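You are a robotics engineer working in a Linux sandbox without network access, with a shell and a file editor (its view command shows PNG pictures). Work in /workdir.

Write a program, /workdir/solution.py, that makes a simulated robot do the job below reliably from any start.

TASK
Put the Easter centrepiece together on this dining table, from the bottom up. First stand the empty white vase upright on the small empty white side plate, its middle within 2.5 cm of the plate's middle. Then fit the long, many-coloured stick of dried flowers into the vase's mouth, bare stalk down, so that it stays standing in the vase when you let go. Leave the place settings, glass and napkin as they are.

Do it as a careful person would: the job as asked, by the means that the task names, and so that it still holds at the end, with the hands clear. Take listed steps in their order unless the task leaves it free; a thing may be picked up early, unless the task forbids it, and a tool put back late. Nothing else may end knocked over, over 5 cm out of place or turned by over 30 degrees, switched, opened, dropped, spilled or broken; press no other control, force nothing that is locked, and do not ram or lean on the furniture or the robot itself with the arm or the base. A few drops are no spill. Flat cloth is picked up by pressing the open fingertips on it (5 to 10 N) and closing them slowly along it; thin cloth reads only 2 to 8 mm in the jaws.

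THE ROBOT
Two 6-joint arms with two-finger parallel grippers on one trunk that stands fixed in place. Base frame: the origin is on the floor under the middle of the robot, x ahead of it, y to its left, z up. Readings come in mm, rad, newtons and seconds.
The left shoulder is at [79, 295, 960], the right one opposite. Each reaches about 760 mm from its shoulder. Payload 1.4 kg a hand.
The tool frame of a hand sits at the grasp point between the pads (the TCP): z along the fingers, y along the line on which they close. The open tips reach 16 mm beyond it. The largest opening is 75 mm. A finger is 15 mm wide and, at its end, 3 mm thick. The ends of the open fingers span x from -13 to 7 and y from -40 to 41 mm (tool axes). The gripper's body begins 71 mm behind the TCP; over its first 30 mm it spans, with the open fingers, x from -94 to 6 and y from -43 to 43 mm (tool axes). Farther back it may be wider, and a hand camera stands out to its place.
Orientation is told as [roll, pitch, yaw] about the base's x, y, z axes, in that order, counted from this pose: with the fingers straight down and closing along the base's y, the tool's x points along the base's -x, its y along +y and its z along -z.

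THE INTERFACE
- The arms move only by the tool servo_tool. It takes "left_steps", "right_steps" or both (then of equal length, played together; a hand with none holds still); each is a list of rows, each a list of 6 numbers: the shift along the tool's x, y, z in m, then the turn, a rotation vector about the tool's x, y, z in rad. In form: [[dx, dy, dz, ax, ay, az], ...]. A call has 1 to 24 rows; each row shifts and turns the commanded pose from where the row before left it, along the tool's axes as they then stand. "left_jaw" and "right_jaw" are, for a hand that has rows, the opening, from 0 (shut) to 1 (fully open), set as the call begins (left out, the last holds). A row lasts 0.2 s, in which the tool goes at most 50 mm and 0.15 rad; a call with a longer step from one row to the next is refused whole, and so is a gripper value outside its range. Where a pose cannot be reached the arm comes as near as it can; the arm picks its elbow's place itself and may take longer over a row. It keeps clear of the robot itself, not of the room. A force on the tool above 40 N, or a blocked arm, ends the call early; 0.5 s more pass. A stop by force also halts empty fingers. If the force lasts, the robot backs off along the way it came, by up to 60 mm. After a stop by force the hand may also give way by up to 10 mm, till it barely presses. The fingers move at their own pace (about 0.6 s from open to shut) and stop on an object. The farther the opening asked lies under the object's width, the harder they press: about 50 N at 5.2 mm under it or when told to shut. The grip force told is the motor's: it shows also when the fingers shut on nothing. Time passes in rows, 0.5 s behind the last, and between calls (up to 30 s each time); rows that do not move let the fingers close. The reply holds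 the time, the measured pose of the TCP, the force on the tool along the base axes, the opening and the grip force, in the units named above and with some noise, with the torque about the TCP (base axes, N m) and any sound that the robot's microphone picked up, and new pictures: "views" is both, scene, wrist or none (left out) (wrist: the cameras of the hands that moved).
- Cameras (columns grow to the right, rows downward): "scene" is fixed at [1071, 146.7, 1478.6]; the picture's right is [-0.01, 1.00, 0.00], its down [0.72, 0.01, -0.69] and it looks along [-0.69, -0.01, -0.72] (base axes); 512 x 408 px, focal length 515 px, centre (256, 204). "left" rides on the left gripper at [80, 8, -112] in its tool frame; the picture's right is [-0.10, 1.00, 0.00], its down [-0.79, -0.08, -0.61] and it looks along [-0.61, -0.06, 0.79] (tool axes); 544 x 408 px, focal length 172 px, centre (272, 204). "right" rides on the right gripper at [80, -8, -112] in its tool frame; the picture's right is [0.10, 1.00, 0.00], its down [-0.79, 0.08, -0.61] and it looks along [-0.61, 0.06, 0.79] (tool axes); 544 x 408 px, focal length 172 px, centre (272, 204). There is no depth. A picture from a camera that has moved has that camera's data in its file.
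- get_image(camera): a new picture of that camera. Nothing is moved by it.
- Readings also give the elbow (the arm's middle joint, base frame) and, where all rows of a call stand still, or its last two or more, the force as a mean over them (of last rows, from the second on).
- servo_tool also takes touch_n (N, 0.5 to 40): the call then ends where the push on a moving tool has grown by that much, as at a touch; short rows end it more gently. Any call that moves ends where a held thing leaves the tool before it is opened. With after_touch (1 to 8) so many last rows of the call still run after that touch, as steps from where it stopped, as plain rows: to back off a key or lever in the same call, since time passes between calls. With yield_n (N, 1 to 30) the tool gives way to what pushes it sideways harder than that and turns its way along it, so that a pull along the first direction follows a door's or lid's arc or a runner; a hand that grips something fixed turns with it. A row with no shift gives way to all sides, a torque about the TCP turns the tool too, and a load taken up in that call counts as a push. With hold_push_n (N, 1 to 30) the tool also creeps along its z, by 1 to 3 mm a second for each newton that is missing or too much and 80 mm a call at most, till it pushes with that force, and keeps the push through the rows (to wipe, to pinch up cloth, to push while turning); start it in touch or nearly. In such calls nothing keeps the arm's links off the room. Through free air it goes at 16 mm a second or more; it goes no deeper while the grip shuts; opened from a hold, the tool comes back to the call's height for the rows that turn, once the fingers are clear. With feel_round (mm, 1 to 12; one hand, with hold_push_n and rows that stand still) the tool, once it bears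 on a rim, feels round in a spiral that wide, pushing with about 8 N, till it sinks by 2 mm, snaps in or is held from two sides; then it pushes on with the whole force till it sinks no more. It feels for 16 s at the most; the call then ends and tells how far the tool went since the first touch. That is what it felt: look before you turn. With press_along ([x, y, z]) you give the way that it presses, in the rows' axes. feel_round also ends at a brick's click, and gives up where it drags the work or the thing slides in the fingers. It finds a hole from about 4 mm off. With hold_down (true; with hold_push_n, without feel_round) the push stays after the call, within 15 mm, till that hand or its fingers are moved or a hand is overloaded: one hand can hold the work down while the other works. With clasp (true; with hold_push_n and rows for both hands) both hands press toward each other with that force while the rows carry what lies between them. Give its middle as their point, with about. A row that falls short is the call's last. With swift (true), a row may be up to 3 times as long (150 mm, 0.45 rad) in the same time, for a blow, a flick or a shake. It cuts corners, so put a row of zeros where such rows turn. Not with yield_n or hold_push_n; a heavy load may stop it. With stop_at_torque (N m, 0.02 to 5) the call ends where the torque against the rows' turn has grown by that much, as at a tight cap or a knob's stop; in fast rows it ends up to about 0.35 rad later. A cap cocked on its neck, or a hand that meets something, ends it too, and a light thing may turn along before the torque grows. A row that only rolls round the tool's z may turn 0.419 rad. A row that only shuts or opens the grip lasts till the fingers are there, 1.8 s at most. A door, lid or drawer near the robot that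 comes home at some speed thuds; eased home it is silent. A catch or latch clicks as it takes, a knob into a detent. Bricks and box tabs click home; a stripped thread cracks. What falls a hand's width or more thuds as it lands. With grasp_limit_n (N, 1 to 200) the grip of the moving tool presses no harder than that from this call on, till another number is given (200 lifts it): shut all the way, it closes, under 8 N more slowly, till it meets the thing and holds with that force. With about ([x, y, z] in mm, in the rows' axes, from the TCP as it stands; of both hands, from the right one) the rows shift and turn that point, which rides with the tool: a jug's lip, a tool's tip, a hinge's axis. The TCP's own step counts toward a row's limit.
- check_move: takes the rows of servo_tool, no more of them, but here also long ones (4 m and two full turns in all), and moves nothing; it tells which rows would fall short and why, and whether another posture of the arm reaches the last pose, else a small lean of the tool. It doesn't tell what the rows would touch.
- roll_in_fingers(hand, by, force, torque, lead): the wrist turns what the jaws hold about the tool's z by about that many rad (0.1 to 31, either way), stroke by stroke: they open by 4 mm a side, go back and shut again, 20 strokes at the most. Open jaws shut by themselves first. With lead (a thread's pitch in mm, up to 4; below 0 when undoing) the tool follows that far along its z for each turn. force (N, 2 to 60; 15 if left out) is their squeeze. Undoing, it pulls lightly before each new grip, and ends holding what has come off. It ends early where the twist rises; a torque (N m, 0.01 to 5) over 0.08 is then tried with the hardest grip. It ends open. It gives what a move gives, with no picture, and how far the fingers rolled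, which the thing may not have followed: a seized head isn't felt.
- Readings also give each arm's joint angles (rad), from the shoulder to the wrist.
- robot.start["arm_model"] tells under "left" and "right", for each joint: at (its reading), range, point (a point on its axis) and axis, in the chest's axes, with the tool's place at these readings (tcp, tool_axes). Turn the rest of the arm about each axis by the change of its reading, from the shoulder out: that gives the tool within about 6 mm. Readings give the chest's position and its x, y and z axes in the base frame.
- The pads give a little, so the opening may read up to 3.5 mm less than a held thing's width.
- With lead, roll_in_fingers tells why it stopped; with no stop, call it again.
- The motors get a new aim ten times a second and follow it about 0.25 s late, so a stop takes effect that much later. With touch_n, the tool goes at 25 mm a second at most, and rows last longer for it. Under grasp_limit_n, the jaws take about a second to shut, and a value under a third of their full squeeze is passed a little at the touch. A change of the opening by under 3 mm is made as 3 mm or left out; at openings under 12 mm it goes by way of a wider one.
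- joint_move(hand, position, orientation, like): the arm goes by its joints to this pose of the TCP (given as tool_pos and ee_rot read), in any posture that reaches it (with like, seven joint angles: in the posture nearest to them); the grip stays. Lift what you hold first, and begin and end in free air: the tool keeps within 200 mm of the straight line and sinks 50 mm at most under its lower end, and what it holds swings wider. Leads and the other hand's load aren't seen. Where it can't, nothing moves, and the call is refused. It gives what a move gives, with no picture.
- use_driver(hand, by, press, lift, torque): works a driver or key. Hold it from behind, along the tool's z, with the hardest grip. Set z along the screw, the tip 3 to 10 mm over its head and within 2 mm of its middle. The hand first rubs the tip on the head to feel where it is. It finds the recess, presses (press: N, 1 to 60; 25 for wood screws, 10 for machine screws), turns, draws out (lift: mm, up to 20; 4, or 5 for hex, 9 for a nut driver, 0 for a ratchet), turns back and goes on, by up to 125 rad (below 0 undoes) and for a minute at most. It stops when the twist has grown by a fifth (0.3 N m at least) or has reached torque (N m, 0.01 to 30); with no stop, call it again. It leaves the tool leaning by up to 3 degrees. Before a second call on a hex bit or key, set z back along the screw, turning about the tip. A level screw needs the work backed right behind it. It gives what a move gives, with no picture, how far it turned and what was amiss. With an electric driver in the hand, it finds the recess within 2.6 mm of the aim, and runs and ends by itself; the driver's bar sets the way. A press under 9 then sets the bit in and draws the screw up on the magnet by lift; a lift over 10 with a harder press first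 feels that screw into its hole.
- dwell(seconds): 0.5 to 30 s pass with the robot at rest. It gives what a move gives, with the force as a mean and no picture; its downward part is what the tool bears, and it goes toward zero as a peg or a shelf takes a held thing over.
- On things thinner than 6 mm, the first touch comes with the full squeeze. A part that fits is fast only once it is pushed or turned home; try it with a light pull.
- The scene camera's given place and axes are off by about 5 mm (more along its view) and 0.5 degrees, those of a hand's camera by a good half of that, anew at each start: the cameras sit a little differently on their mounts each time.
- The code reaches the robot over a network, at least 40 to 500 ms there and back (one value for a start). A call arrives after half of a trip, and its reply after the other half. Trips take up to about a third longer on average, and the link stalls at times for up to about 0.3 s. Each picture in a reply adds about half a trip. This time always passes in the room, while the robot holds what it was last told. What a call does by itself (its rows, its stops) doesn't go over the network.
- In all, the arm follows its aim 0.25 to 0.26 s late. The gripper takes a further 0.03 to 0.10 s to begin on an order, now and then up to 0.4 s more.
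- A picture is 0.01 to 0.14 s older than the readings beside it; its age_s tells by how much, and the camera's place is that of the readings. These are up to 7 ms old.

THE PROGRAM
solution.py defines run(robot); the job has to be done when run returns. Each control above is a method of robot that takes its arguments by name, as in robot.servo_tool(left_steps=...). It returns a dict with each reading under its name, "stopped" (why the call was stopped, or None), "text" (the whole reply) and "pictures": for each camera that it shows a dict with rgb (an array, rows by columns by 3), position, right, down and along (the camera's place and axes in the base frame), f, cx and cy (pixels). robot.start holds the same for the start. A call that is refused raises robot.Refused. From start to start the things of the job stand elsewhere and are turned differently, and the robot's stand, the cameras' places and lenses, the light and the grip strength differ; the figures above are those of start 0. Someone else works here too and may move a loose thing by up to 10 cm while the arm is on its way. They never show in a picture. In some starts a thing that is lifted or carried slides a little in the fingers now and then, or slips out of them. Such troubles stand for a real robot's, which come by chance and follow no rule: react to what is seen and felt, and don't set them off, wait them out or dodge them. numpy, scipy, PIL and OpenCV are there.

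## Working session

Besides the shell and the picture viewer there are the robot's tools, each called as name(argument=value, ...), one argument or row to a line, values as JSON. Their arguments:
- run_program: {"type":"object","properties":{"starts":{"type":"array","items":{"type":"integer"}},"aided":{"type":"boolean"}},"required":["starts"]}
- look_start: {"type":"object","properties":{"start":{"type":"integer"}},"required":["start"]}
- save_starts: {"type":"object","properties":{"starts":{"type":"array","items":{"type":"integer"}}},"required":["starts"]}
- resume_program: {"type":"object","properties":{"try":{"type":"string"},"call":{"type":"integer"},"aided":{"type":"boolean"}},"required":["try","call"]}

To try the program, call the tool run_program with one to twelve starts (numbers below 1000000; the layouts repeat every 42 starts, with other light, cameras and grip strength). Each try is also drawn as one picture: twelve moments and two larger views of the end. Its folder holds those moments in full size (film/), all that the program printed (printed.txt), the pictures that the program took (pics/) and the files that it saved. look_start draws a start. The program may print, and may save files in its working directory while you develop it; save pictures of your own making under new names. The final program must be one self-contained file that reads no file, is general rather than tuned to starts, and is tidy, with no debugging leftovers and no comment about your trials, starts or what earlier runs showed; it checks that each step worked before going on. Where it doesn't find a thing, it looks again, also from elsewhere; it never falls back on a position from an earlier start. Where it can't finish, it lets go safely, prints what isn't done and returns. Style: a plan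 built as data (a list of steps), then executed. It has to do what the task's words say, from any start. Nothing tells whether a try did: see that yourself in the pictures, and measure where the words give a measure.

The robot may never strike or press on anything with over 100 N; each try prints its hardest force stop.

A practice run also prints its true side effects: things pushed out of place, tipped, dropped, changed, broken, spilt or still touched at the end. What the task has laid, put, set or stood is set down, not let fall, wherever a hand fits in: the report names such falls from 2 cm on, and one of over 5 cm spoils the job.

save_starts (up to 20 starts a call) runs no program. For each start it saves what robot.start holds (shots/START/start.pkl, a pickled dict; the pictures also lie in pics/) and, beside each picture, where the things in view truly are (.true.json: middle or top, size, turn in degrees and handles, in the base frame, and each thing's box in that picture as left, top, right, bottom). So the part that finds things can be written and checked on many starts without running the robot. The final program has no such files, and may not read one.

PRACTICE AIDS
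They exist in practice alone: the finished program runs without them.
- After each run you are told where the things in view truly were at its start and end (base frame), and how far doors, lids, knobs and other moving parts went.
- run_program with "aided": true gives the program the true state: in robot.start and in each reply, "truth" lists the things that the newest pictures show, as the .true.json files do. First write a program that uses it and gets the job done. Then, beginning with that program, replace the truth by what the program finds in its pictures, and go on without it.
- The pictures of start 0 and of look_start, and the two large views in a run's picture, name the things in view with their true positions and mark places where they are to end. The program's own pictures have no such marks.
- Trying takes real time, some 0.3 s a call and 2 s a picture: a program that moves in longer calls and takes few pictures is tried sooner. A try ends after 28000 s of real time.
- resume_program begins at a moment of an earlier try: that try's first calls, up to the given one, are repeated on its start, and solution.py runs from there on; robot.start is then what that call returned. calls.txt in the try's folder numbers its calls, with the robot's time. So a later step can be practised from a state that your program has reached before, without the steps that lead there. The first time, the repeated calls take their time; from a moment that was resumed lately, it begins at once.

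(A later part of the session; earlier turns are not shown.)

```bash
cd /workdir && cat src/g_job.py
```

```text
# ------------------------------------------------------------------- the job

WORK_CENTRE, WORK_REACH, MOVED_REACH = np.array([550.0, 80.0]), 420, 130
# How far the vase may be off the plate's middle and lean: what is aimed at, and what will do at a pinch.
WELL_PLACED, PLACED = (12.0, np.radians(4.5)), (19.0, np.radians(9))
ATTEMPTS, SEARCHES, PLACINGS, DRAGS = 16, 5, 3, 4
LEEWAYS = (0, 6, 12, 20)
DRAG_PUSH, DRAG_SINK = 2.5, 3.0  # N and mm by which the fingertips bear on the stick that they draw
DRAG_COST = 12  # what a pull has to gain in merit

# How a thing is held: the widths that the jaws can read, and how far it can swivel and slide in them.
Hold = namedtuple("Hold", "widths swivel slide")
HOLDS = {"vase": Hold((2.5, 26), 0.4, 16), "stick": Hold((15, 37), 1.2, 32)}
EMPTY_GRIP, LOOSE_GRIP = 0.35, 0.6  # N that fingers read at most when they touch nothing, and when they barely hold
DEEP_PINCH = 7.5  # a pinch that spans the wall's curve reads at least this width
GENTLE_GRIPS, FIRM_GRIP, LEAST_LIMIT = (1.3, 1.5, 1.7), 2.1, 1  # N on the stick


class Job:
    """What is known of the table, and the steps that work on it."""

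    def __init__(self, robot):
        self.robot, self.rig = robot, Rig()
        self.arms = {side: Arm(robot, side, self.rig) for side in BASES}
        self.things, self.seen, self.views, self.overviews = {}, set(), [], []
        self.calibrated, self.placings, self.stick_holds = {"scene"}, 0, 0
        self.arm = self.holding = self.held = self.grip = self.pose_for = self.middle = None
        self.yaw = self.azimuth = self.twist = self.leeway = 0.0

    # Looking

    def take_pictures(self):
        reply = self.robot.servo_tool(left_steps=[STILL], right_steps=[STILL], views="both")
        for arm in self.arms.values():
            arm.reply = reply
            self.rig.doubt(arm.side, arm.read_joints())
        self.views = [View(camera, shot, self.arms[camera].read_joints() if camera in self.arms else None)
                      for camera, shot in reply["pictures"].items()]
        self.rig.place(self.views)

    def search_area(self, name):
        if name not in self.seen:
            return WORK_CENTRE, WORK_REACH
        return KINDS[name].numbers(self.things[name])[:2], MOVED_REACH

    def locate(self, views):
        """The things that are not in a hand and that one picture at least shows well."""
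        found = {"plate": locate_plate(views, *self.search_area("plate"))[0]}
        if self.holding != "vase":
            found["vase"] = locate_vase(views, *self.search_area("vase"), found["plate"])[0]
        if self.holding != "stick":
            found["stick"] = locate_stick(views, found.get("vase"), self.stick_holds > 0)[0]
        self.ratings = {name: np.round([KINDS[name].fit(view, view.eye, thing, 1)[0] for view in views], 2).tolist() for name, thing in found.items()}
        return {name: thing for name, thing in found.items()
                if any(KINDS[name].fit(view, view.eye, thing, 1)[0] > KINDS[name].least for view in views)}

    def look(self):
        """Updates the things and the calibration from new pictures."""
        self.take_pictures()
        seen = self.locate([view for view in self.views if view.camera in self.calibrated])
        marks = {name: thing for name, thing in seen.items() if name != "stick" or lies_flat(thing)}
        for view in self.views:
            if marks and view.camera in self.arms:
                self.rig.align(view, marks)
        sightings = [sight(view, name, thing) for view in self.views for name, thing in marks.items()]
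        sightings = [s for s in sightings if s.rating > KINDS[s.name].least]
        if sightings:
            seen.update(self.rig.learn(sightings, marks))
            self.calibrated.update(s.view.camera for s in sightings)
        self.rig.place(self.views)
        self.things.update(seen)
        self.seen = set(seen)

    def room(self, arm, **changes):
        """The room around an arm, without what is held and with some things put elsewhere or left out."""
        other = next(other for other in self.arms.values() if other is not arm)
        things = {**self.things, **changes, self.holding: None}
        return Room(arm, other, [thing for thing in things.values() if thing is not None], self.leeway)

    def with_least_leeway(self, planner, name):
        """A plan that keeps the usual gaps or, where there is none, one that comes closer to the things."""
        for self.leeway in LEEWAYS:
            merit, *plan = planner()
            if np.isfinite(merit):
                return plan
        raise Setback(f"the {name} is where no hand can take it")

    def find_napkin(self):
        """The napkin stands in the hands' way; it is looked for until two looks together leave no doubt."""
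        if "plate" in self.things and (len(self.overviews) < 6 or "napkin" not in self.things):
            self.overviews = self.overviews[-6:] + self.views
            self.rig.place(self.overviews)
            napkin = locate_napkin(self.overviews, self.things["plate"], 300)
            if napkin:
                self.things["napkin"] = napkin

    def take_posts(self, shunned):
        """Takes both hands clear of the work, to where their cameras see it; tells whether one moved."""
        targets = np.vstack([np.atleast_2d(KINDS[name].marks(thing) if name in KINDS else thing.fold + 80 * UP)
                             for name, thing in self.things.items()] or [vector(*WORK_CENTRE, TABLE)])
        scene, moved = np.array(self.robot.start["pictures"]["scene"]["position"], float), False
        for arm in sorted(self.arms.values(), key=lambda arm: arm is not self.arm):
            room = self.room(arm)
            post = plan_post(room, targets, scene, shunned)
            if post is not None:
                arm.opening, moved = FULL_OPENING, True
                arm.follow(plan_route(room, post, FULL_OPENING))
        self.arm = None
        return moved

    def survey(self):
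        """Finds all things with the hands clear of them, from other places if need be."""
        shunned, self.leeway = [], 0
        self.look()
        self.find_napkin()
        for _ in range(SEARCHES):
            if self.take_posts(shunned) or shunned:
                self.look()
                self.find_napkin()
            missing = sorted(set(KINDS) - self.seen | {"napkin"} - set(self.things))
            if not missing:
                self.middle = runner_middle(next(view for view in self.views if view.camera == "scene"), self.things["plate"])
                return
            shunned = shunned[-4:] + [view.eye.position[0] for view in self.views if view.camera in self.arms]
        raise DeadEnd("not in sight: " + ", ".join(missing))

    def spot(self):
        return Vase(self.things["plate"] + PLATE_WELL * UP, UP)

    def vase_is_on_plate(self):
        vase, fussy = self.things["vase"], self.placings < PLACINGS and not self.stick_is_in_vase()
        offset, lean = WELL_PLACED if fussy else PLACED
        middle = vase.foot + VASE_HEIGHT / 2 * vase.axis
        return length((middle - self.things["plate"])[:2]) < offset and vase.axis[2] > np.cos(lean)

    def stick_is_in_vase(self):
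        return self.things["stick"].along[2] > 0.7

    # Moves that both things need

    def approach(self, name, opening):
        """Brings the open fingers close over a thing, looking twice on the way down; gives the pose for taking it."""
        arm, planned = self.arm, self.pose_for(self.things[name])
        arm.opening = opening
        arm.follow(plan_route(self.room(arm), arm.solve(hovering(planned, HOVER)), opening))
        for height, pace in ((NEAR, STEADY), (0.8 * NEAR, SLOW)):
            self.look()
            pose = self.pose_for(self.things[name])
            if name not in self.seen or length(pose.position - planned.position) > 25:
                raise Setback(f"the {name} is no longer where it was")
            arm.move(hovering(pose, height), pace)
        return pose

    def straddle(self, name, pose):
        self.arm.move(pose, SLOW)
        self.arm.settle()
        if length(self.arm.miss()) > 9:
            raise Setback(f"the fingers did not get around the {name}")

    def take_hold(self, name):
        if not HOLDS[name].widths[0] < self.arm.read("width") < HOLDS[name].widths[1]:
            raise Setback(f"the fingers missed the {name}")
        self.holding, self.arm.trail = name, [self.arm.aim]

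    def locate_held(self, name):
        return locate_held(self.views, self.arm.side, KINDS[name].fit, self.arm.pose, self.held, HOLDS[name])

    def has(self, name):
        """Whether a thing is still in the fingers. Where they do not feel the stick, new pictures decide."""
        if self.arm.read("width") < HOLDS[name].widths[0]:
            return False
        if name == "vase" or self.arm.squeeze() > EMPTY_GRIP:
            return True
        self.take_pictures()
        return self.locate_held(name)[2].mean() > locate_stick(self.views, self.things["vase"], True)[1]

    def check_hold(self):
        """Looks at the room and at how the thing sits in the fingers; gives where it is."""
        arm, name = self.arm, self.holding
        self.look()
        if not self.has(name):
            raise Setback(f"the {name} has slipped out of the fingers")
        held, offset, ratings = self.locate_held(name)
        if ratings.max() < 0.6 * KINDS[name].least:
            raise Setback(f"it cannot be seen how the {name} sits in the fingers")
        self.held = held
        self.rig.shift(arm.side, offset)
        return carried(arm.pose, held)

    def release(self, opening):
        arm = self.arm
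        self.things[self.holding], self.holding = carried(arm.pose, self.held), None
        if arm.weight:
            arm.bear(0, arm.load_point)
        arm.open_jaws(opening)

    def rise(self):
        """Lifts the open hand off what it has let go."""
        arm = self.arm
        for goal in approach_poses(arm.goal)[1::-1]:
            arm.move_towards(goal)

    def put_back(self, name):
        """Takes a thing back to where it was picked up, for as long as the fingers have it."""
        for _ in range(4):
            with suppress(Slip):
                self.arm.await_jaws()
                if self.has(name):
                    self.arm.retrace()
                return

    def back_out(self):
        """After a setback: puts back what is held and lifts the hand clear."""
        arm, name = self.arm, self.holding
        self.seen, self.holding = set(), None
        if arm is None:
            return
        if name:
            self.put_back(name)
        arm.bear(0, arm.load_point)
        if arm.opening < STICK_OPENING and arm.opening != DRAG_OPENING:
            arm.open_jaws(PINCH_OPENING)
        if arm.pose.position[2] < TABLE + NAPKIN_HEIGHT + NEAR:
            self.rise()

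    # The vase

    def best_pinch(self):
        """Merit, hold, heading and hand for taking the vase to the plate."""
        return max(((*plan_pinch(self.room(arm, vase=None), self.things["vase"], self.spot()), arm)
                    for arm in self.arms.values()), key=lambda plan: plan[0])

    def reach_for_vase(self):
        self.held, self.yaw, self.arm = self.with_least_leeway(self.best_pinch, "vase")
        self.pose_for = lambda vase: pinch_pose(self.arm, self.held, vase, self.yaw)
        self.straddle("vase", self.approach("vase", PINCH_OPENING))

    def pinch_vase(self):
        arm = self.arm
        arm.shut_jaws(FULL_GRIP)
        self.take_hold("vase")
        for _ in range(2):
            if arm.read("width") < DEEP_PINCH:
                arm.open_jaws(PINCH_OPENING)
                self.rig.shift(arm.side, 5 * UP)
                arm.move(self.pose_for(self.things["vase"]), SLOW)
                arm.shut_jaws(FULL_GRIP)
                self.take_hold("vase")

    def lift_vase(self):
        arm = self.arm
        arm.bear(VASE_WEIGHT, self.held.foot + 0.45 * VASE_HEIGHT * self.held.axis)
        arm.move(hovering(arm.goal, TABLE + VASE_CARRY - self.things["vase"].foot[2]), SLOW)
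        self.check_hold()

    def carry_vase(self):
        arm = self.arm
        for _ in range(4):
            room, spot = self.room(arm), self.spot()
            (self.yaw,), (merit,) = best_yaws(room, Vase(self.held.foot[None], self.held.axis[None]), spot)
            if not np.isfinite(merit):
                raise Setback("the vase cannot be stood on the plate in this hold")
            foot = spot.foot + (VASE_CARRY - PLATE_WELL) * UP
            arm.follow(plan_carry(room, self.held, foot, self.yaw, self.things["stick"]), STEADY)
            arm.settle()
            vase = self.check_hold()
            if "plate" in self.seen and length((vase.foot - self.spot().foot)[:2]) < 15 and vase.axis[2] > np.cos(0.1):
                return
        raise Setback("the vase did not get over the plate")

    def set_vase_down(self):
        arm, pose = self.arm, self.pose_for(self.spot())
        arm.move(raised(pose, 20), SLOW)
        arm.settle()
        arm.move(raised(pose, -3), SLOW)
        self.release(PINCH_OPENING)
        self.placings += 1
        self.rise()

    # The stick

    def best_pick(self, stick):
        """Merit, grip and hand for taking the stick to the vase."""
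        return max(((*plan_stick_pick(self.room(arm, stick=None), stick, self.things["vase"], self.middle), arm)
                    for arm in self.arms.values()), key=lambda plan: plan[0])

    def way_inward(self):
        """How far the stick would have to slide towards its tip to lie over the middle of the runner."""
        stick = self.things["stick"]
        return (stick.tip + STICK_BALANCE * stick.along - self.middle) @ stick.along

    def best_drags(self):
        """Merit, and plan and hand for each pull that draws the stick along itself to a better place for lifting it."""
        stick, rooms = self.things["stick"], [self.room(arm, stick=None) for arm in self.arms.values()]

        def worth(slide):
            return self.best_pick(slid(stick, slide))[0] - 0.15 * abs(slide - self.way_inward())

        slides = [way * far for way in (1, -1) for far in np.arange(30, free_run(rooms[0], self.views, stick, way), 30)]
        goal, done, drags = max([0, *slides], key=worth), [0], []
        while len(drags) < DRAGS:
            merit, drag, arm = max(((*plan_stick_drag(room, slid(stick, done[-1]), goal - done[-1]), room.arm)
                                    for room in rooms), key=lambda plan: plan[0])
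            if not np.isfinite(merit):
                break
            drags.append((drag, arm))
            done.append(done[-1] + drag.stroke)
        merits = [worth(slide) - DRAG_COST * count for count, slide in enumerate(done)]
        return max(merits), drags[:np.argmax(merits)]

    def drag_stick(self, drag, arm):
        self.arm, self.pose_for = arm, lambda stick: grip_pose(drag.first, stick)
        arm.move(raised(self.approach("stick", DRAG_OPENING), -DRAG_SINK), SLOW)
        arm.bear(-DRAG_PUSH, vector(0, 0, FINGERTIP))
        self.things["stick"] = slid(self.things["stick"], drag.stroke)
        arm.move_towards(raised(grip_pose(drag.last, self.things["stick"]), -DRAG_SINK), SLOW)
        arm.bear(0, arm.load_point)
        self.rise()

    def draw_stick_inward(self):
        """Draws the stick away from the table's edge and from its neighbours, so that it can be taken in the middle."""
        for _ in range(DRAGS):
            if not lies_flat(self.things["stick"]):
                return
            drags, = self.with_least_leeway(self.best_drags, "stick")
            if not drags:
                return
            self.drag_stick(*drags[0])
            self.survey()

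    def feel_for_table(self, pose):
        """The fingertips touch the table beside the stick, so that they can then close just clear of it."""
        arm = self.arm
        touch = raised(pose, (STICK_OPENING / 2 - STICK_RADIUS) * abs(np.sin(self.grip.roll)) - TIP_CLEARANCE)
        arm.move(raised(touch, -6), SLOW)
        early = arm.pose.position[2] - touch.position[2]
        if early > 11:
            raise Setback("the fingers did not get down to the table")
        self.rig.shift(arm.side, -early * UP)
        arm.move(raised(pose, 12), SLOW)

    def reach_for_stick(self):
        """The fingers come to their height from above; the joints' friction then keeps the stick from pushing them up."""
        self.grip, self.arm = self.with_least_leeway(lambda: self.best_pick(self.things["stick"]), "stick")
        arm, self.held = self.arm, stick_in_hand(self.grip)
        self.pose_for = lambda stick: grip_pose(self.grip, stick)
        pose = self.approach("stick", STICK_OPENING)
        if lies_flat(self.things["stick"]):
            self.feel_for_table(pose)
        self.straddle("stick", pose)
        if arm.miss()[2] > 1:
            arm.move(raised(pose, -arm.miss()[2]), SLOW)

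    def grip_firmly(self):
        """The jaws shut anew until they overshoot to a firm grip. A higher force limit would crush the flowers."""
        for _ in range(8):
            if self.arm.squeeze() > FIRM_GRIP:
                return
            self.arm.step_jaws(2 * JAW_STEP - 1)
            self.arm.shut_jaws(LEAST_LIMIT)
            self.take_hold("stick")

    def grip_stick(self):
        """Each hold is a little tighter than the one before."""
        untried = GENTLE_GRIPS[self.stick_holds:]
        self.arm.ease_jaws_shut((untried or GENTLE_GRIPS)[0], *HOLDS["stick"].widths)
        self.take_hold("stick")
        self.stick_holds += 1
        if not untried or abs(self.grip.place - STICK_BALANCE) > GENTLE_LEVER:
            self.grip_firmly()

    def lift_stick(self):
        for pose in plan_stick_lift(self.room(self.arm), self.held, self.way_inward()):
            self.arm.move_towards(pose)
            if self.arm.squeeze() < LOOSE_GRIP:
                raise Setback("the fingers have too little hold on the stick")
        self.check_hold()

    def raise_stick_over_vase(self):
        arm = self.arm
        for _ in range(5):
            room, vase = self.room(arm), self.things["vase"]
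            merit, self.azimuth, self.twist = plan_insertion(room, self.held, vase, arm.joints, self.middle)
            if not np.isfinite(merit) or not self.vase_is_on_plate():
                raise Setback("the stick cannot be stood in the vase")
            arm.follow(plan_route(room, arm.solve(self.insertion()[0]), 0, self.held), STEADY)
            self.check_hold()
            poses = self.insertion()
            if ("vase" in self.seen and length(poses[0].position - arm.pose.position) < 25
                    and insertion_gap(self.room(arm), poses) > TIGHT / 2):
                return
        raise Setback("the stick did not get over the vase")

    def insertion(self):
        return insertion_poses(self.held, self.things["vase"], self.azimuth, self.twist)

    def stand_stick_in_vase(self):
        arm, (over, inside, leaning) = self.arm, self.insertion()
        arm.move(over, SLOW)
        arm.move(inside, SLOW)
        tip = self.check_hold().tip - self.things["vase"].foot
        if length(tip[:2]) > VASE_BORE or tip[2] > VASE_HEIGHT:
            raise Setback("the stalk did not go into the vase")
        arm.move(self.insertion()[-1], SLOW)
        self.release(FULL_OPENING)
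        arm.move_towards(withdrawn(arm.goal))


Goal = namedtuple("Goal", "wording reached steps")
PLAN = [
    Goal("stand the vase on the side plate", Job.vase_is_on_plate,
         [Job.reach_for_vase, Job.pinch_vase, Job.lift_vase, Job.carry_vase, Job.set_vase_down]),
    Goal("stand the flower stick in the vase", Job.stick_is_in_vase,
         [Job.draw_stick_inward, Job.reach_for_stick, Job.grip_stick, Job.lift_stick, Job.raise_stick_over_vase,
          Job.stand_stick_in_vase]),
]


def run(robot):
    job, pending, upset = Job(robot), PLAN, False
    for attempt in range(ATTEMPTS + 1):
        try:
            if upset:
                job.back_out()
            upset = False
            job.survey()
            pending = [goal for goal in PLAN if not goal.reached(job)]
            if not pending or attempt == ATTEMPTS:
                break
            for step in pending[0].steps:
                step(job)
        except (Setback, robot.Refused) as setback:
            print("Setback:", setback)
            upset = True
        except DeadEnd as dead_end:
            print("Giving up:", dead_end)
            break
    for goal in pending:
        print("Not done:", goal.wording)
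```

```bash
cd /workdir && cat src/a_head.py src/e_motion.py
```

```text
"""Easter centrepiece: the vase goes on the side plate, then the flower stick into the vase.

Things are found by fitting their known shapes to the pictures. One hand works
while the other holds its camera on the plate as a second view. Lengths are in
mm and angles in rad, in the base frame unless a name says otherwise.
"""
from collections import namedtuple
from contextlib import suppress
from functools import lru_cache

import cv2
import numpy as np
from scipy.spatial.transform import Rotation

UP = np.array([0.0, 0.0, 1.0])

# ---------------------------------------------------------------- the things

TABLE = 760.0
SETTINGS_TOP = TABLE + 45
VASE_RADIUS, VASE_FOOT, VASE_BORE, VASE_HEIGHT, VASE_FLOOR = 52.1, 47.3, 46.8, 120.0, 6.0
VASE_WEIGHT = 2.8
PLATE_RADIUS, PLATE_HEIGHT, PLATE_WELL = 76.6, 16.0, 4.0
STICK_LENGTH, STICK_RADIUS, STICK_BALANCE = 358.0, 15.5, 205.0
# From the stalk's tip on: colour, start, end, radius within the petals' tips.
STICK_BANDS = (("straw", 0, 113, 4.5), ("purple", 113, 179, 11.7), ("magenta", 179, 212, 11.7),
               ("leaf", 212, 242, 11), ("straw", 242, 274, 11), ("purple", 274, 306, 10.3),
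               ("straw", 306, 353, 7.5))
# The napkin is a standing V; its x runs from the fold into the V, where the glass stands.
NAPKIN_HEIGHT, NAPKIN_WING = 155.0, (73.0, 98.0)
GLASS_OFFSET, GLASS_RADIUS, GLASS_HEIGHT = 75.0, 33.0, 135.0

Vase = namedtuple("Vase", "foot axis")
Stick = namedtuple("Stick", "tip along")
Napkin = namedtuple("Napkin", "fold heading")


class Setback(Exception):
    """A step did not go as planned; the job looks again and starts it anew."""


class Slip(Setback):
    """The fingers lost touch with what they held, for good or for a moment."""


class DeadEnd(Exception):
    """The hands are empty and clear, and there is no way to go on."""


# ------------------------------------------------------------------ geometry

def unit(v):
    return v / np.maximum(np.linalg.norm(v, axis=-1, keepdims=True), 1e-9)


def length(v):
    return np.linalg.norm(v, axis=-1)


def dot(a, b):
    return (a * b).sum(-1, keepdims=True)


def vector(x, y, z):
    return np.stack(np.broadcast_arrays(x, y, z), -1).astype(float)


def heading(angle):
    return vector(np.cos(angle), np.sin(angle), 0)


def bearing(v):
    return np.arctan2(v[..., 1], v[..., 0])


def turn(axis, angle):
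    """Rotation matrices about the x (0), y (1) or z (2) axis."""
    angle = np.asarray(angle, float)
    i, j = (axis + 1) % 3, (axis + 2) % 3
    m = np.zeros(angle.shape + (3, 3))
    m[..., axis, axis] = 1
    m[..., i, i] = m[..., j, j] = np.cos(angle)
    m[..., j, i], m[..., i, j] = np.sin(angle), -np.sin(angle)
    return m


def spin(rotvec):
    return Rotation.from_rotvec(rotvec).as_matrix()


def rotvec_of(matrix):
    return Rotation.from_matrix(matrix).as_rotvec()


def swing(a, b):
    """The shortest rotation that takes direction a to direction b."""
    axis = np.cross(a, b)
    return spin(unit(axis) * np.arctan2(length(axis), a @ b))


def apply(matrix, v):
    return (matrix @ v[..., None])[..., 0]


def grid(*axes):
    """Every combination of the given values, one flat array for each axis."""
    return [a.ravel() for a in np.meshgrid(*axes, indexing="ij")]


def degrees(start, stop, step):
    return np.radians(np.arange(start, stop + 1e-6, step))


def maximise(score, centre, spread, rounds=6, samples=200):
    """Cross-entropy search; score(points, progress) rates many points at once."""
    rng = np.random.default_rng(0)
    best = centre = np.array(centre, float)
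    factor = np.diag(np.array(spread, float))
    floor = 1e-4 * factor @ factor + 1e-12 * np.eye(len(centre))
    for k in range(rounds):
        points = centre + rng.standard_normal((samples, len(centre))) @ factor.T
        points[0], points[1] = centre, best
        values = score(points, k / (rounds - 1))
        elite = points[np.argsort(-values)[:samples // 8]]
        best, offsets, centre = elite[0], elite - centre, elite.mean(0)
        factor = np.linalg.cholesky(0.8 * offsets.T @ offsets / len(elite) + 0.2 * factor @ factor.T + floor)
    return best, float(values.max())



# -------------------------------------------------------------------- motion

FULL_OPENING, FULL_GRIP = 75.0, 200
JAW_STEP, STEP_ORDERS = 3, (1.95, 2.1, 2.3, 2.6)  # the jaws' least step, and the smallest orders that may bring it about
LIGHT_TOUCH, FULL_TOUCH = 0.25, 0.65  # N on the fingers
JOINT_FRICTION = np.radians([0.18, 0.7, 0.42, 0.55, 0.3, 0.3])
JOINT_STIFFNESS = np.array([80.0, 80.0, 40.0, 10.0, 10.0, 10.0])
FAST, STEADY, SLOW = 35, 18, 8  # mm a row
STILL = [0.0] * 6


class Arm:
    """One arm, moved by its true joint angles.

    The commands lead these by the joints' friction, by the sag under a load
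    and by a trim that the readings give.
    """

    def __init__(self, robot, side, rig):
        self.robot, self.side, self.rig = robot, side, rig
        self.reply, self.opening, self.ordered = robot.start, FULL_OPENING, None
        self.weight, self.load_point, self.lead = 0.0, np.zeros(3), np.zeros(6)
        self.command, self.aim, self.trim = self.read_pose(), self.read_joints(), np.zeros(6)
        self.trail = []
        self.lens = View(side, robot.start["pictures"][side], self.aim)
        rig.find_mount(self.lens, self.read("width"))
        self.mount = Eye((self.lens.eye.position[0] - self.command.position) @ self.command.rotation,
                         self.lens.eye.axes[0] @ self.command.rotation)

    def read(self, name):
        return self.reply[f"{self.side}_{name}"]

    def read_pose(self):
        return Pose(np.array(self.read("tool_pos"), float),
                    Rotation.from_euler("xyz", self.read("ee_rot")).as_matrix() @ FINGERS_DOWN)

    def read_joints(self):
        return inverse(BASES[self.side], self.read_pose())

    @property
    def base(self):
        return BASES[self.side] + self.rig.errors_of(self.side)[ARM_SHIFT]

    @property
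    def misreading(self):
        return self.rig.errors_of(self.side)[JOINTS]

    @property
    def joints(self):
        return self.read_joints() + self.misreading

    @property
    def pose(self):
        return forward(self.base, self.joints)

    @property
    def goal(self):
        """The pose that the tool was last sent to."""
        return forward(self.base, self.aim + self.misreading)

    def margin(self, joints):
        """How far these angles are from the limits, both as they truly are and as they would be read."""
        return np.minimum(joint_margin(joints), joint_margin(joints - self.misreading))

    def solve(self, pose):
        return inverse(self.base, pose)

    def sag(self, joints):
        pose = forward(self.base, joints + np.vstack([np.zeros(6), 1e-3 * np.eye(6)]))
        heights = (pose.position + pose.rotation @ self.load_point)[:, 2]
        return self.weight * (heights[1:] - heights[0]) / JOINT_STIFFNESS

    def rows_to(self, aim, pace):
        self.lead = np.clip(self.lead + 2 * (aim - self.aim), -JOINT_FRICTION, JOINT_FRICTION)
        self.trim, self.aim = np.where(self.trim * (aim - self.aim) < 0, 0, self.trim), aim
        goal = forward(BASES[self.side], within_limits(aim + self.lead + self.trim + self.sag(aim)))
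        shift, twist = goal.position - self.command.position, rotvec_of(self.command.rotation.T @ goal.rotation)
        count = int(np.ceil(max(length(shift) / pace, 250 * length(twist) / pace, 1e-6)))
        rows = [[*map(float, (self.command.rotation @ spin(twist * k / count)).T @ shift / count / 1000),
                 *map(float, twist / count)] for k in range(count)]
        self.command = goal
        return rows

    def send(self, rows, **options):
        for k in range(0, len(rows), 24):
            jaw = {f"{self.side}_jaw": self.opening / FULL_OPENING} if self.opening != self.ordered else {}
            self.reply = self.robot.servo_tool(**{f"{self.side}_steps": rows[k:k + 24]}, **jaw, **options)
            self.ordered = self.opening
            if self.reply["stopped"] or "out of reach" in self.reply["text"]:
                self.command, self.aim, self.trim = self.read_pose(), self.read_joints(), np.zeros(6)
                reason = self.reply["stopped"] or "the arm fell short"
                raise (Slip if "left the tool" in reason else Setback)(reason)

    def follow(self, path, pace=FAST):
        aims = [joints - self.misreading for joints in path]
        self.trail += aims
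        self.send([row for aim in aims for row in self.rows_to(aim, pace)])

    def retrace(self):
        """Goes back to where the trail began, from as far along it as the hand has come."""
        come = np.argmin(length(np.array(self.trail) - self.aim))
        self.follow([aim + self.misreading for aim in self.trail[come::-1]], STEADY)

    def line(self, goal):
        """Joint angles along the straight way from the present aim to a pose."""
        start = self.goal
        shift, twist = goal.position - start.position, rotvec_of(goal.rotation @ start.rotation.T)
        t = np.linspace(0, 1, 2 + int(max(length(shift), 250 * length(twist)) / 7.5))[1:, None]
        return self.solve(Pose(start.position + t * shift, spin(t * twist) @ start.rotation))

    def move(self, goal, pace=STEADY):
        path = self.line(goal)
        if length(forward(self.base, within_limits(path[-1])).position - goal.position) > 8:
            raise Setback("the pose is out of reach")
        self.follow(path[::-1][::pace // SLOW][::-1], pace)

    def move_towards(self, goal, pace=STEADY):
        """Goes as far along the straight way as the joints allow."""
        path = self.line(goal)
        path = path[np.minimum.accumulate(self.margin(path)) >= min(0, self.margin(self.joints))]
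        self.follow(path[::-1][::pace // SLOW][::-1], pace)

    def miss(self):
        """From where the tool should be to where it is."""
        return self.read_pose().position - forward(BASES[self.side], self.aim).position

    def settle(self):
        """Trims the commands until the tool is where it should be."""
        for _ in range(2):
            if length(self.miss()) < 3:
                break
            self.trim = np.clip(self.trim + self.aim - self.read_joints(), -0.05, 0.05)
            self.send(self.rows_to(self.aim, SLOW))

    def bear(self, weight, point):
        """Takes up or gives off a load without moving the aim."""
        self.weight, self.load_point, self.trim = weight, point, np.zeros(6)
        self.send(self.rows_to(self.aim, SLOW))

    def await_jaws(self):
        for _ in range(6):
            width = self.read("width")
            self.send([STILL])
            if abs(self.read("width") - width) < 0.35:
                break

    def open_jaws(self, opening):
        self.opening = opening
        self.send([STILL] * 4)
        self.await_jaws()
        self.send([STILL], grasp_limit_n=FULL_GRIP)

    def shut_jaws(self, force):
        self.opening = 0.0
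        self.send([STILL] * 6, grasp_limit_n=force)
        self.await_jaws()

    def squeeze(self):
        """The mean force on the fingers."""
        forces = [self.read("finger_force")]
        while len(forces) < (4 if max(forces) > LIGHT_TOUCH else 2):
            with suppress(Slip):
                self.send([STILL])
            forces.append(self.read("finger_force"))
        return np.mean(forces)

    def step_jaws(self, *changes):
        for change in changes:
            self.opening = self.read("width") + change
            with suppress(Slip):
                self.send([STILL])

    def ease_jaws_shut(self, force, narrowest, widest):
        """Closes on a brittle thing, which a step that begins in touch with it may crush.

        So the jaws make their least step from free air, each time from a little nearer, until they press enough.
        """
        self.step_jaws(widest - self.read("width"))
        for _ in range(widest - narrowest):
            start = self.read("width")
            for order in STEP_ORDERS:
                if self.read("width") > start - 1:
                    self.step_jaws(-order)
            squeeze = self.squeeze()
            if squeeze > force or self.read("width") <= narrowest:
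                return
            self.step_jaws(2 * JAW_STEP - (1 if squeeze > LIGHT_TOUCH else 2), -JAW_STEP)
            if self.read("finger_force") > FULL_TOUCH:
                self.step_jaws(JAW_STEP + 1, -JAW_STEP)
                force *= 0.85
```

```bash
cd /workdir && cat src/f_planning.py
```

```text
# ------------------------------------------------------------------ planning

ROOMY, TIGHT = 45.0, 12.0
FINGERTIP = 16.0
PLINTH_FRONT, PLINTH_TOP = 155.0, 880.0
MAST = [0, 0, 50, 0, 2000, 0]
# Balls that cover the hand, in the tool frame: x, y, z, radius. A finger's y counts from its pad.
FINGER_BALLS = np.array([[0, 2, 8, 8], [-8, 4, -12, 14], [-2, 8, -33, 12], [-29, 7, -31, 16],
                         [-3, 14, -57, 15], [-33, 13, -55, 18], [-65, 13, -55, 26]])
BODY_BALLS = np.array([[-12, -25, -75, 21], [-12, 25, -75, 21], [-75, -25, -75, 22], [-75, 25, -75, 22],
                       [-44, 0, -110, 30], [-44, 0, -150, 30], [-44, 0, -185, 32], [-95, 0, -170, 40],
                       [25, 0, -125, 8], [55, 0, -125, 8], [87, 0, -123, 18]])
# Balls on the upper arm, the forearm and the wrist: link, share of its length, radius.
LINK_BALLS = ((0, 0.4, 50), (0, 0.7, 50), (1, 0, 55), (1, 0.25, 55), (1, 0.5, 50), (1, 0.75, 45), (2, 0, 42), (2, 1, 38))
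# Balls along a thing's axis: distance from its foot or tip, radius.
AXIS_BALLS = {Vase: np.array([[50, 52], [85, 53], [110, 53]]),
              Stick: np.array([[s, 5 if s < 110 else STICK_RADIUS] for s in np.linspace(5, 345, 15)])}

HOVER, NEAR, WITHDRAW = 95.0, 40.0, 90.0
VASE_CARRY, PINCH_OPENING, PINCH_WIDTH, PINCH_SHORTFALL = 40.0, 52.0, 14.0, 27.0
STICK_LIFT, STICK_OPENING, DRAG_OPENING, TIP_CLEARANCE = 105.0, 48.0, 13.0, 4.0
GENTLE_LEVER = 30  # how far from the stick's point of balance a gentle grip will do
# The stick's way into the vase: its lean, its tip's offset towards the lean, its tip's height over the foot.
INSERTION = ((np.radians(12), -5, 160), (np.radians(18), -18, 70), (np.radians(27), -33, VASE_FLOOR + 2))


def with_radius(centres, radius):
    return np.concatenate([centres, np.broadcast_to(radius, centres.shape[:-1])[..., None]], -1)


def thing_balls(thing):
    (origin, axis), (places, radii) = thing, AXIS_BALLS[type(thing)].T
    return with_radius(origin[..., None, :] + places[:, None] * axis[..., None, :], radii)


def arm_balls(base, joints, opening):
    """The balls of the fingers, and those of the rest of the arm."""
    places, pose = skeleton(base, joints)
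    fingers = np.vstack([(FINGER_BALLS + [0, opening / 2, 0, 0]) * [1, sign, 1, 1] for sign in (-1, 1)])
    links = np.stack([with_radius(places[k] + share * (places[k + 1] - places[k]), radius)
                      for k, share, radius in LINK_BALLS], -2)
    fingers, body = (with_radius(in_base(pose, balls[:, :3]), balls[:, 3]) for balls in (fingers, BODY_BALLS))
    return fingers, np.concatenate([body, links], -2)


def columns_of(thing):
    """A thing as upright columns: x, y, radius, bottom, top, rounding."""
    if isinstance(thing, Vase):
        return [[*(thing.foot + VASE_HEIGHT * thing.axis)[:2], VASE_RADIUS, 0, thing.foot[2] + VASE_HEIGHT, 0]]
    if isinstance(thing, Stick):
        return ball_columns(thing_balls(thing))
    if isinstance(thing, Napkin):
        inward = heading(thing.heading)
        wings = [NAPKIN_WING[0] * inward + sign * NAPKIN_WING[1] * np.cross(UP, inward) for sign in (-1, 1)]
        return ([[*(thing.fold + t * wing)[:2], 4, 0, TABLE + (1 - t) * NAPKIN_HEIGHT, 0]
                 for wing in wings for t in np.linspace(0, 0.9, 6)]
                + [[*(thing.fold + GLASS_OFFSET * inward)[:2], GLASS_RADIUS, 0, TABLE + GLASS_HEIGHT, 0]])
    return [[*thing[:2], PLATE_RADIUS, 0, TABLE + PLATE_HEIGHT, 0]]


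def ball_columns(balls):
    return [[x, y, 0, z, z, radius] for x, y, z, radius in balls]


class Room:
    """One arm among the things, the other arm and the robot's own stand. The leeway adds to the gaps at the things."""

    def __init__(self, arm, other, things, leeway):
        self.arm = arm
        own = [MAST, *ball_columns(np.vstack(arm_balls(other.base, other.joints, 0)) + [0, 0, 0, 20])]
        loose = [[*column[:-1], column[-1] - leeway] for thing in things for column in columns_of(thing)]
        self.columns = np.array(own + loose, np.float32)

    def gap(self, balls, floor):
        x, y, z, radius = np.moveaxis(balls.astype(np.float32), -1, 0)
        gap = np.minimum(z - floor, np.hypot(np.maximum(x - PLINTH_FRONT, 0), np.maximum(z - PLINTH_TOP, 0)))
        for cx, cy, size, bottom, top, rounding in self.columns:
            out, off = np.sqrt((x - cx) ** 2 + (y - cy) ** 2) - size, np.maximum(z - top, bottom - z)
            gap = np.minimum(gap, np.sqrt(np.maximum(out, 0) ** 2 + np.maximum(off, 0) ** 2)
                             + np.minimum(np.maximum(out, off), 0) - rounding)
        return (gap - radius).min(-1)

    def arm_gap(self, joints, opening, held=None, floors=(SETTINGS_TOP, SETTINGS_TOP)):
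        """The least gap around the arm and what it holds; nearness to a joint's limit counts as a small gap."""
        gap = np.minimum(600 * self.arm.margin(joints), 3 * ROOMY)
        fingers, rest = arm_balls(self.arm.base, joints[gap > -ROOMY], opening)
        gaps = [gap[gap > -ROOMY], self.gap(fingers, floors[0]), self.gap(rest, floors[1])]
        if held is not None:
            balls = thing_balls(held)
            centres = in_base(forward(self.arm.base, joints[gap > -ROOMY]), balls[:, :3])
            gaps.append(self.gap(with_radius(centres, balls[:, 3]), floors[0]))
        gap[gap > -ROOMY] = np.min(gaps, axis=0)
        return gap

    def pose_gap(self, poses, opening):
        """The least gap over several poses of a hand that may come down to the table."""
        return self.arm_gap(np.array([self.arm.solve(pose) for pose in poses]), opening, floors=(0, TABLE + 20)).min(0)


def raised(pose, height):
    return Pose(pose.position + height * UP, pose.rotation)


def hovering(pose, height):
    """Over a pose, and drawn back the more the fingers tilt."""
    return Pose(pose.position + height * (UP - 0.42 * pose.rotation[..., 2] * [1, 1, 0]), pose.rotation)


def approach_poses(pose):
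    return [hovering(pose, HOVER), hovering(pose, NEAR), pose]


def withdrawn(pose):
    return Pose(pose.position - WITHDRAW * pose.rotation[..., 2], pose.rotation)


def pick(arrays, index):
    return type(arrays)(*(a[index] for a in arrays))


def hand_pose(held, point, attitude):
    """The tool's pose that has a held thing's foot or tip at this point and its axis along the attitude's z."""
    origin, axis = held
    side = unit(np.array([0.0, 1.0, 0.0]) - axis * axis[..., 1:2])
    rotation = attitude @ np.stack([np.cross(side, axis), side, axis], -2)
    return Pose(point - apply(rotation, origin), rotation)


def clear_path(start, goal, spread, gaps):
    """The straight way between two sets of numbers, bent as little as keeps it clear."""
    t, spread = np.linspace(0, 1, 21)[:, None], np.tile(spread, 2)

    def paths(x):
        once, twice = np.split(x[:, None], 2, axis=-1)
        return start + t * (goal - start) + np.sin(np.pi * t) * once + np.sin(2 * np.pi * t) * twice

    def score(x, _):
        return -(np.maximum(ROOMY - gaps(paths(x)), 0) ** 2).mean(1) - 3 * ((x / spread) ** 2).sum(1)

    best = -np.inf, None
    for scale, samples, enough in ((1, 96, 2 * TIGHT), (2.5, 400, 1.5 * TIGHT)):
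        path = paths(maximise(score, 0 * spread, scale * spread, rounds=9, samples=samples)[0][None])
        gap = gaps(path)[0]
        best = max(best, (gap.min(), path[0, 1:]), key=lambda found: found[0])
        if best[0] > min(enough, gap[0] - 3, gap[-1] - 3):
            return best[1]
    raise Setback("no clear way")


def plan_route(room, goal, opening, held=None):
    path = clear_path(room.arm.joints, goal, np.array([0.15, 0.2, 0.25, 0.25, 0.25, 0.25]),
                      lambda joints: room.arm_gap(joints, opening, held))
    return path[::-1][::int(np.clip(1.4 / np.abs(path - path[-1]).max(), 1, 20))][::-1]


def plan_post(room, targets, scene, shunned):
    """Joint angles at which a hand's camera sees the targets and the arm hinders neither work nor the scene camera."""
    arm = room.arm
    sights = unit(scene - targets)

    def score(joints, _=None):
        pose = forward(arm.base, joints)
        eye = Eye(pose.position + pose.rotation @ arm.mount.position, arm.mount.axes @ pose.rotation.transpose(0, 2, 1))
        u, v = np.moveaxis(arm.lens.project(eye, targets[None]) / [arm.lens.width, arm.lens.height], -1, 0)
        seen = ramp(np.min([u, 1 - u, v, 0.43 - v], axis=0), -0.15, 0.04).mean(1)
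        balls = np.concatenate(arm_balls(arm.base, joints, 0), -2)[..., None, :]
        offsets, radius = balls[..., :3] - targets, balls[..., 3]
        hindrance = [(length(offsets[..., :2]) - radius).min((1, 2)) - 230,
                     (np.sign(arm.base[1]) * balls[..., 1] - radius).min((1, 2)) - 220,
                     (length(offsets - sights * dot(offsets, sights)) - radius).min((1, 2)) - 50,
                     2 * (room.arm_gap(joints, FULL_OPENING) - 90), eye.position[:, 2] - 1030,
                     *(length(eye.position - place) - 150 for place in shunned)]
        return (300 * seen - 0.15 * length(eye.position[:, None] - targets).mean(1) + np.minimum(hindrance, 0).sum(0)
                - 4 * length(joints - arm.joints))

    seeds = np.random.default_rng(0).uniform([-1.3, -1.2, 0.6, -1.3, -1.3, -1.5], [1.3, 0.8, 2.6, 1.3, 1.3, 1.5], (3000, 6))
    values = score(seeds)
    joints, best = max((maximise(score, seeds[k], np.full(6, 0.15), rounds=8, samples=120)
                        for k in np.argsort(-values)[:3]), key=lambda found: found[1])
    return joints if best > score(arm.joints[None])[0] + 15 else None


# The vase is pinched by its wall, at the side, with the fingers tilted as much as the reach needs.

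def rim_pinches():
    """The vase in the tool's frame for each pinch, and how awkward that pinch is."""
    tilts = np.r_[degrees(27, 75, 3), np.radians([75, 75, 75])]
    depths = np.r_[np.interp(tilts[:-3], np.radians([30, 45, 58, 66, 75]), [27, 23, 17, 13, 8]), 5, 2, -1]
    side, k = grid([-1, 1], np.arange(len(tilts)))
    tilt, depth = tilts[k], depths[k]
    ahead = (7 / np.cos(tilt) + depth * np.tan(tilt) - 13) / 2
    to_tool = FINGERS_DOWN @ turn(1, tilt)
    foot = apply(to_tool, -vector(ahead, side * (VASE_RADIUS - PINCH_WIDTH / 2), VASE_HEIGHT - depth))
    return Vase(foot, to_tool @ UP), 80 * (tilt - np.radians(42)) ** 2 + 5 * np.maximum(8 - depth, 0)


def best_yaws(room, held, vase):
    """For each hold of the vase: the best heading for the hand with the vase standing so, and its merit."""
    swivel = degrees(-90, 90, 7.5)
    yaws = bearing(vase.foot - room.arm.base) + swivel
    pose = hand_pose(Vase(held.foot[:, None], held.axis[:, None]), vase.foot, swing(UP, vase.axis) @ turn(2, yaws))
    gaps = room.pose_gap(approach_poses(pose), PINCH_OPENING)
    merits = np.where(gaps > TIGHT, np.minimum(gaps, ROOMY) - 8 * swivel ** 2, -np.inf)
    return yaws[merits.argmax(1)], merits.max(1)


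def plan_pinch(room, vase, spot):
    """Merit, hold and the hand's heading for taking the vase to a spot, also if the arm falls a little short."""
    held, awkward = rim_pinches()
    leaving, outward = best_yaws(room, held, spot)[1], heading(bearing(vase.foot - room.arm.base))
    for shortfall in range(0, 50, 5):
        yaws, taking = best_yaws(room, held, Vase(vase.foot - shortfall * outward, vase.axis))
        merits = taking + leaving - awkward - 5 * shortfall
        if np.isfinite(merits.max()):
            break
    return merits.max(), pick(held, merits.argmax()), yaws[merits.argmax()]


def pinch_pose(arm, held, vase, yaw):
    """At the end of its reach the hand stays a little short; the closing fingers then draw the vase into line."""
    for shortfall in np.linspace(0, PINCH_SHORTFALL, 10):
        pose = hand_pose(held, vase.foot - shortfall * heading(yaw), swing(UP, vase.axis) @ turn(2, yaw))
        if arm.margin(arm.solve(pose)) > 0.01:
            break
    return pose


def plan_carry(room, held, foot, yaw, stick):
    """The way of the upright vase from where it hangs to this place and heading, rather beside the stick than over it."""
    arm, flowers = room.arm, thing_balls(stick)
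    start = np.r_[in_base(arm.pose, held.foot[None])[0], bearing(arm.pose.rotation[:, 1]) - np.pi / 2]
    start[3] = yaw + (start[3] - yaw + np.pi) % (2 * np.pi) - np.pi

    def joints(x):
        return arm.solve(hand_pose(held, x[..., :3], turn(2, x[..., 3])))

    def gaps(x):
        pose = forward(arm.base, joints(x))
        balls = thing_balls(Vase(x[..., :3], np.broadcast_to(UP, pose.position.shape)))
        beside = (length(x[..., None, :2] - flowers[:, :2]) - flowers[:, 3]).min(-1) - VASE_RADIUS
        return np.min([room.arm_gap(joints(x), 0), room.gap(balls, TABLE) + 15,
                       np.interp(beside, [-VASE_RADIUS, 0, 30], [2.1 * TIGHT, 2.5 * TIGHT, ROOMY])], axis=0)

    return joints(clear_path(start, np.r_[foot, yaw], np.array([20, 20, 8, 0.25]), gaps))


# The stick is taken across its flowers, from above, with the fingertips just over the table. The bare stalk would snap.
# To be drawn along the table it needs no grip: the fingertips ride on top of it.

StickGrip = namedtuple("StickGrip", "place way lean roll depth")
Drag = namedtuple("Drag", "first last stroke")


def stick_grips(stick, places):
    """Grips at these distances from the tip, with the hand either way round, leaning and rolled; and their awkwardness.

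    The depth tells how far the fingertips reach past the stick's axis; the table limits it, and so the roll.
    """
    place, way, lean, roll = grid(places, [-1, 1], degrees(-20, 30, 10), degrees(-60, 60, 10))
    height = stick.tip[2] + place * stick.along[2] - TABLE
    depth = (height - TIP_CLEARANCE - (STICK_RADIUS + 2) * np.abs(np.sin(roll))) / np.cos(roll)
    grips = pick(StickGrip(place, way, lean, roll, np.minimum(depth, FINGERTIP + 6)), depth > 5)
    return grips, 15 * np.abs(grips.roll) + 100 * grips.roll ** 2 + 10 * np.abs(grips.lean - 0.2)


def stick_in_hand(grip):
    along = vector(grip.way * np.cos(grip.lean), 0, -np.sin(grip.lean))
    corner = np.maximum(7 * grip.way * np.sin(grip.lean), -3 * grip.way * np.sin(grip.lean))
    beyond = (corner - grip.depth) / np.cos(grip.lean)
    place = grip.place - np.maximum(beyond, 0) * np.sin(grip.lean)
    return Stick(vector(0, 0, FINGERTIP + beyond) - place[..., None] * along, along)


def grip_pose(grip, stick):
    attitude = turn(2, bearing(stick.along)) @ turn(1, np.arccos(stick.along[2]))
    return hand_pose(stick_in_hand(grip), stick.tip, attitude @ turn(2, grip.roll + np.pi * (grip.way > 0)))


def insertion_poses(held, vase, azimuth, twist):
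    return [hand_pose(held, vase.foot + offset * heading(azimuth) + height * UP,
                      turn(2, azimuth) @ turn(1, lean) @ turn(2, twist)) for lean, offset, height in INSERTION]


def insertion_gap(room, poses):
    return room.pose_gap([*poses, withdrawn(poses[-1])], FULL_OPENING)


def plan_insertion(room, held, vase, joints, middle):
    """Merit, the way that the stick will lean and the hand's twist about it.

    The pose is near the given joint angles, and the stick leans towards the table's middle, where it is safe to fall.
    """
    azimuth, twist = grid(degrees(0, 345, 15), degrees(0, 345, 15))
    poses = insertion_poses(held, vase, azimuth, twist)
    gaps = insertion_gap(room, poses)
    awkward = 6 * length(room.arm.solve(poses[0]) - joints) - 8 * np.cos(azimuth - bearing(middle - vase.foot))
    merits = np.where(gaps > TIGHT, np.minimum(gaps, ROOMY) - awkward, -np.inf)
    return merits.max(), azimuth[merits.argmax()], twist[merits.argmax()]


def plan_stick_pick(room, stick, vase, middle):
    """Merit and grip for lifting the stick, best at its point of balance, and standing it in the vase."""
    grips, awkward = stick_grips(stick, [182, 205, 228, 257, 289])
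    pose = grip_pose(grips, stick)
    gaps = room.pose_gap([*approach_poses(pose), hovering(pose, STICK_LIFT)], STICK_OPENING)
    lever = np.abs(grips.place - STICK_BALANCE)
    awkward = awkward + 0.4 * lever + 30 * (lever > GENTLE_LEVER)
    merits = np.where(gaps > 1.5 * TIGHT, np.minimum(gaps, ROOMY) - awkward, -np.inf)
    best = -np.inf, None
    for rank, k in enumerate(np.argsort(-merits)[:min(24, np.isfinite(merits).sum())]):
        if rank >= 5 and np.isfinite(best[0]):
            break
        grip = pick(grips, k)
        lifted = room.arm.solve(hovering(grip_pose(grip, stick), STICK_LIFT))
        merit = merits[k] + plan_insertion(room, stick_in_hand(grip), vase, lifted, middle)[0]
        best = max(best, (merit, grip), key=lambda plan: plan[0])
    return best


def slid(stick, distance):
    return Stick(stick.tip - distance * stick.along, stick.along)


def plan_stick_lift(room, held, inward):
    """Poses that lift the stick and take it along itself towards the table's middle, as far as there is room."""
    pose = room.arm.goal
    along, poses = pose.rotation @ held.along, []
    for height in np.linspace(STICK_LIFT / 4, STICK_LIFT, 4):
        slides = np.linspace(0, np.clip(inward, -height, height), 12)[:, None]
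        places = pose.position + height * UP - slides * along
        joints = room.arm.solve(Pose(places, np.broadcast_to(pose.rotation, (len(places), 3, 3))))
        clear = np.minimum.accumulate(room.arm_gap(joints, 2 * STICK_RADIUS, floors=(0, TABLE + 20))) > 1.5 * TIGHT
        poses.append(Pose(places[clear][-1], pose.rotation) if clear.any() else hovering(pose, height))
    return poses


def free_run(room, views, stick, way):
    """How far the stick can slide towards its tip (1) or its head (-1)."""
    reach = np.arange(25.0, 300.0, 10.0)
    points = slid(stick, way * reach[:, None] - STICK_LENGTH * (way < 0)).tip
    free = bare_runner(views, points) & (room.gap(with_radius(points, TIGHT)[:, None], 0) > 0)
    return np.append(reach[~free], reach[-1])[0] - reach[0]


def plan_stick_drag(room, stick, distance):
    """Merit and plan of the best pull that draws the stick along itself, at most by this distance.

    To reach farther, the hand may lean over as it goes.
    """
    grips, awkward = stick_grips(stick, [130, 145, 165, 196, 226, 257, 289])
    grips = grips._replace(depth=np.full_like(grips.depth, -np.sqrt(STICK_RADIUS ** 2 - (DRAG_OPENING / 2) ** 2)))
    best = -np.inf, None
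    for leaning in np.radians([0, 0.1, 0.15, 0.2, 0.25]):
        gaps = np.inf
        for stroke in np.linspace(0, distance, 1 + int(abs(distance) / 15)):
            leant = grips._replace(lean=grips.lean + leaning * stroke)
            gaps = np.minimum(gaps, room.pose_gap(approach_poses(grip_pose(leant, slid(stick, stroke))), DRAG_OPENING))
            ease = 2 * np.minimum(gaps, ROOMY) + 20 * np.minimum(gaps, TIGHT) - awkward - 10 * abs(leaning * stroke)
            merits = np.where((gaps > 0) & (np.abs(leant.lean) < 0.7), abs(stroke) + ease, -np.inf)
            if abs(stroke) > 25 and merits.max() > best[0]:
                best = merits.max(), Drag(pick(grips, merits.argmax()), pick(leant, merits.argmax()), stroke)
    return best
```

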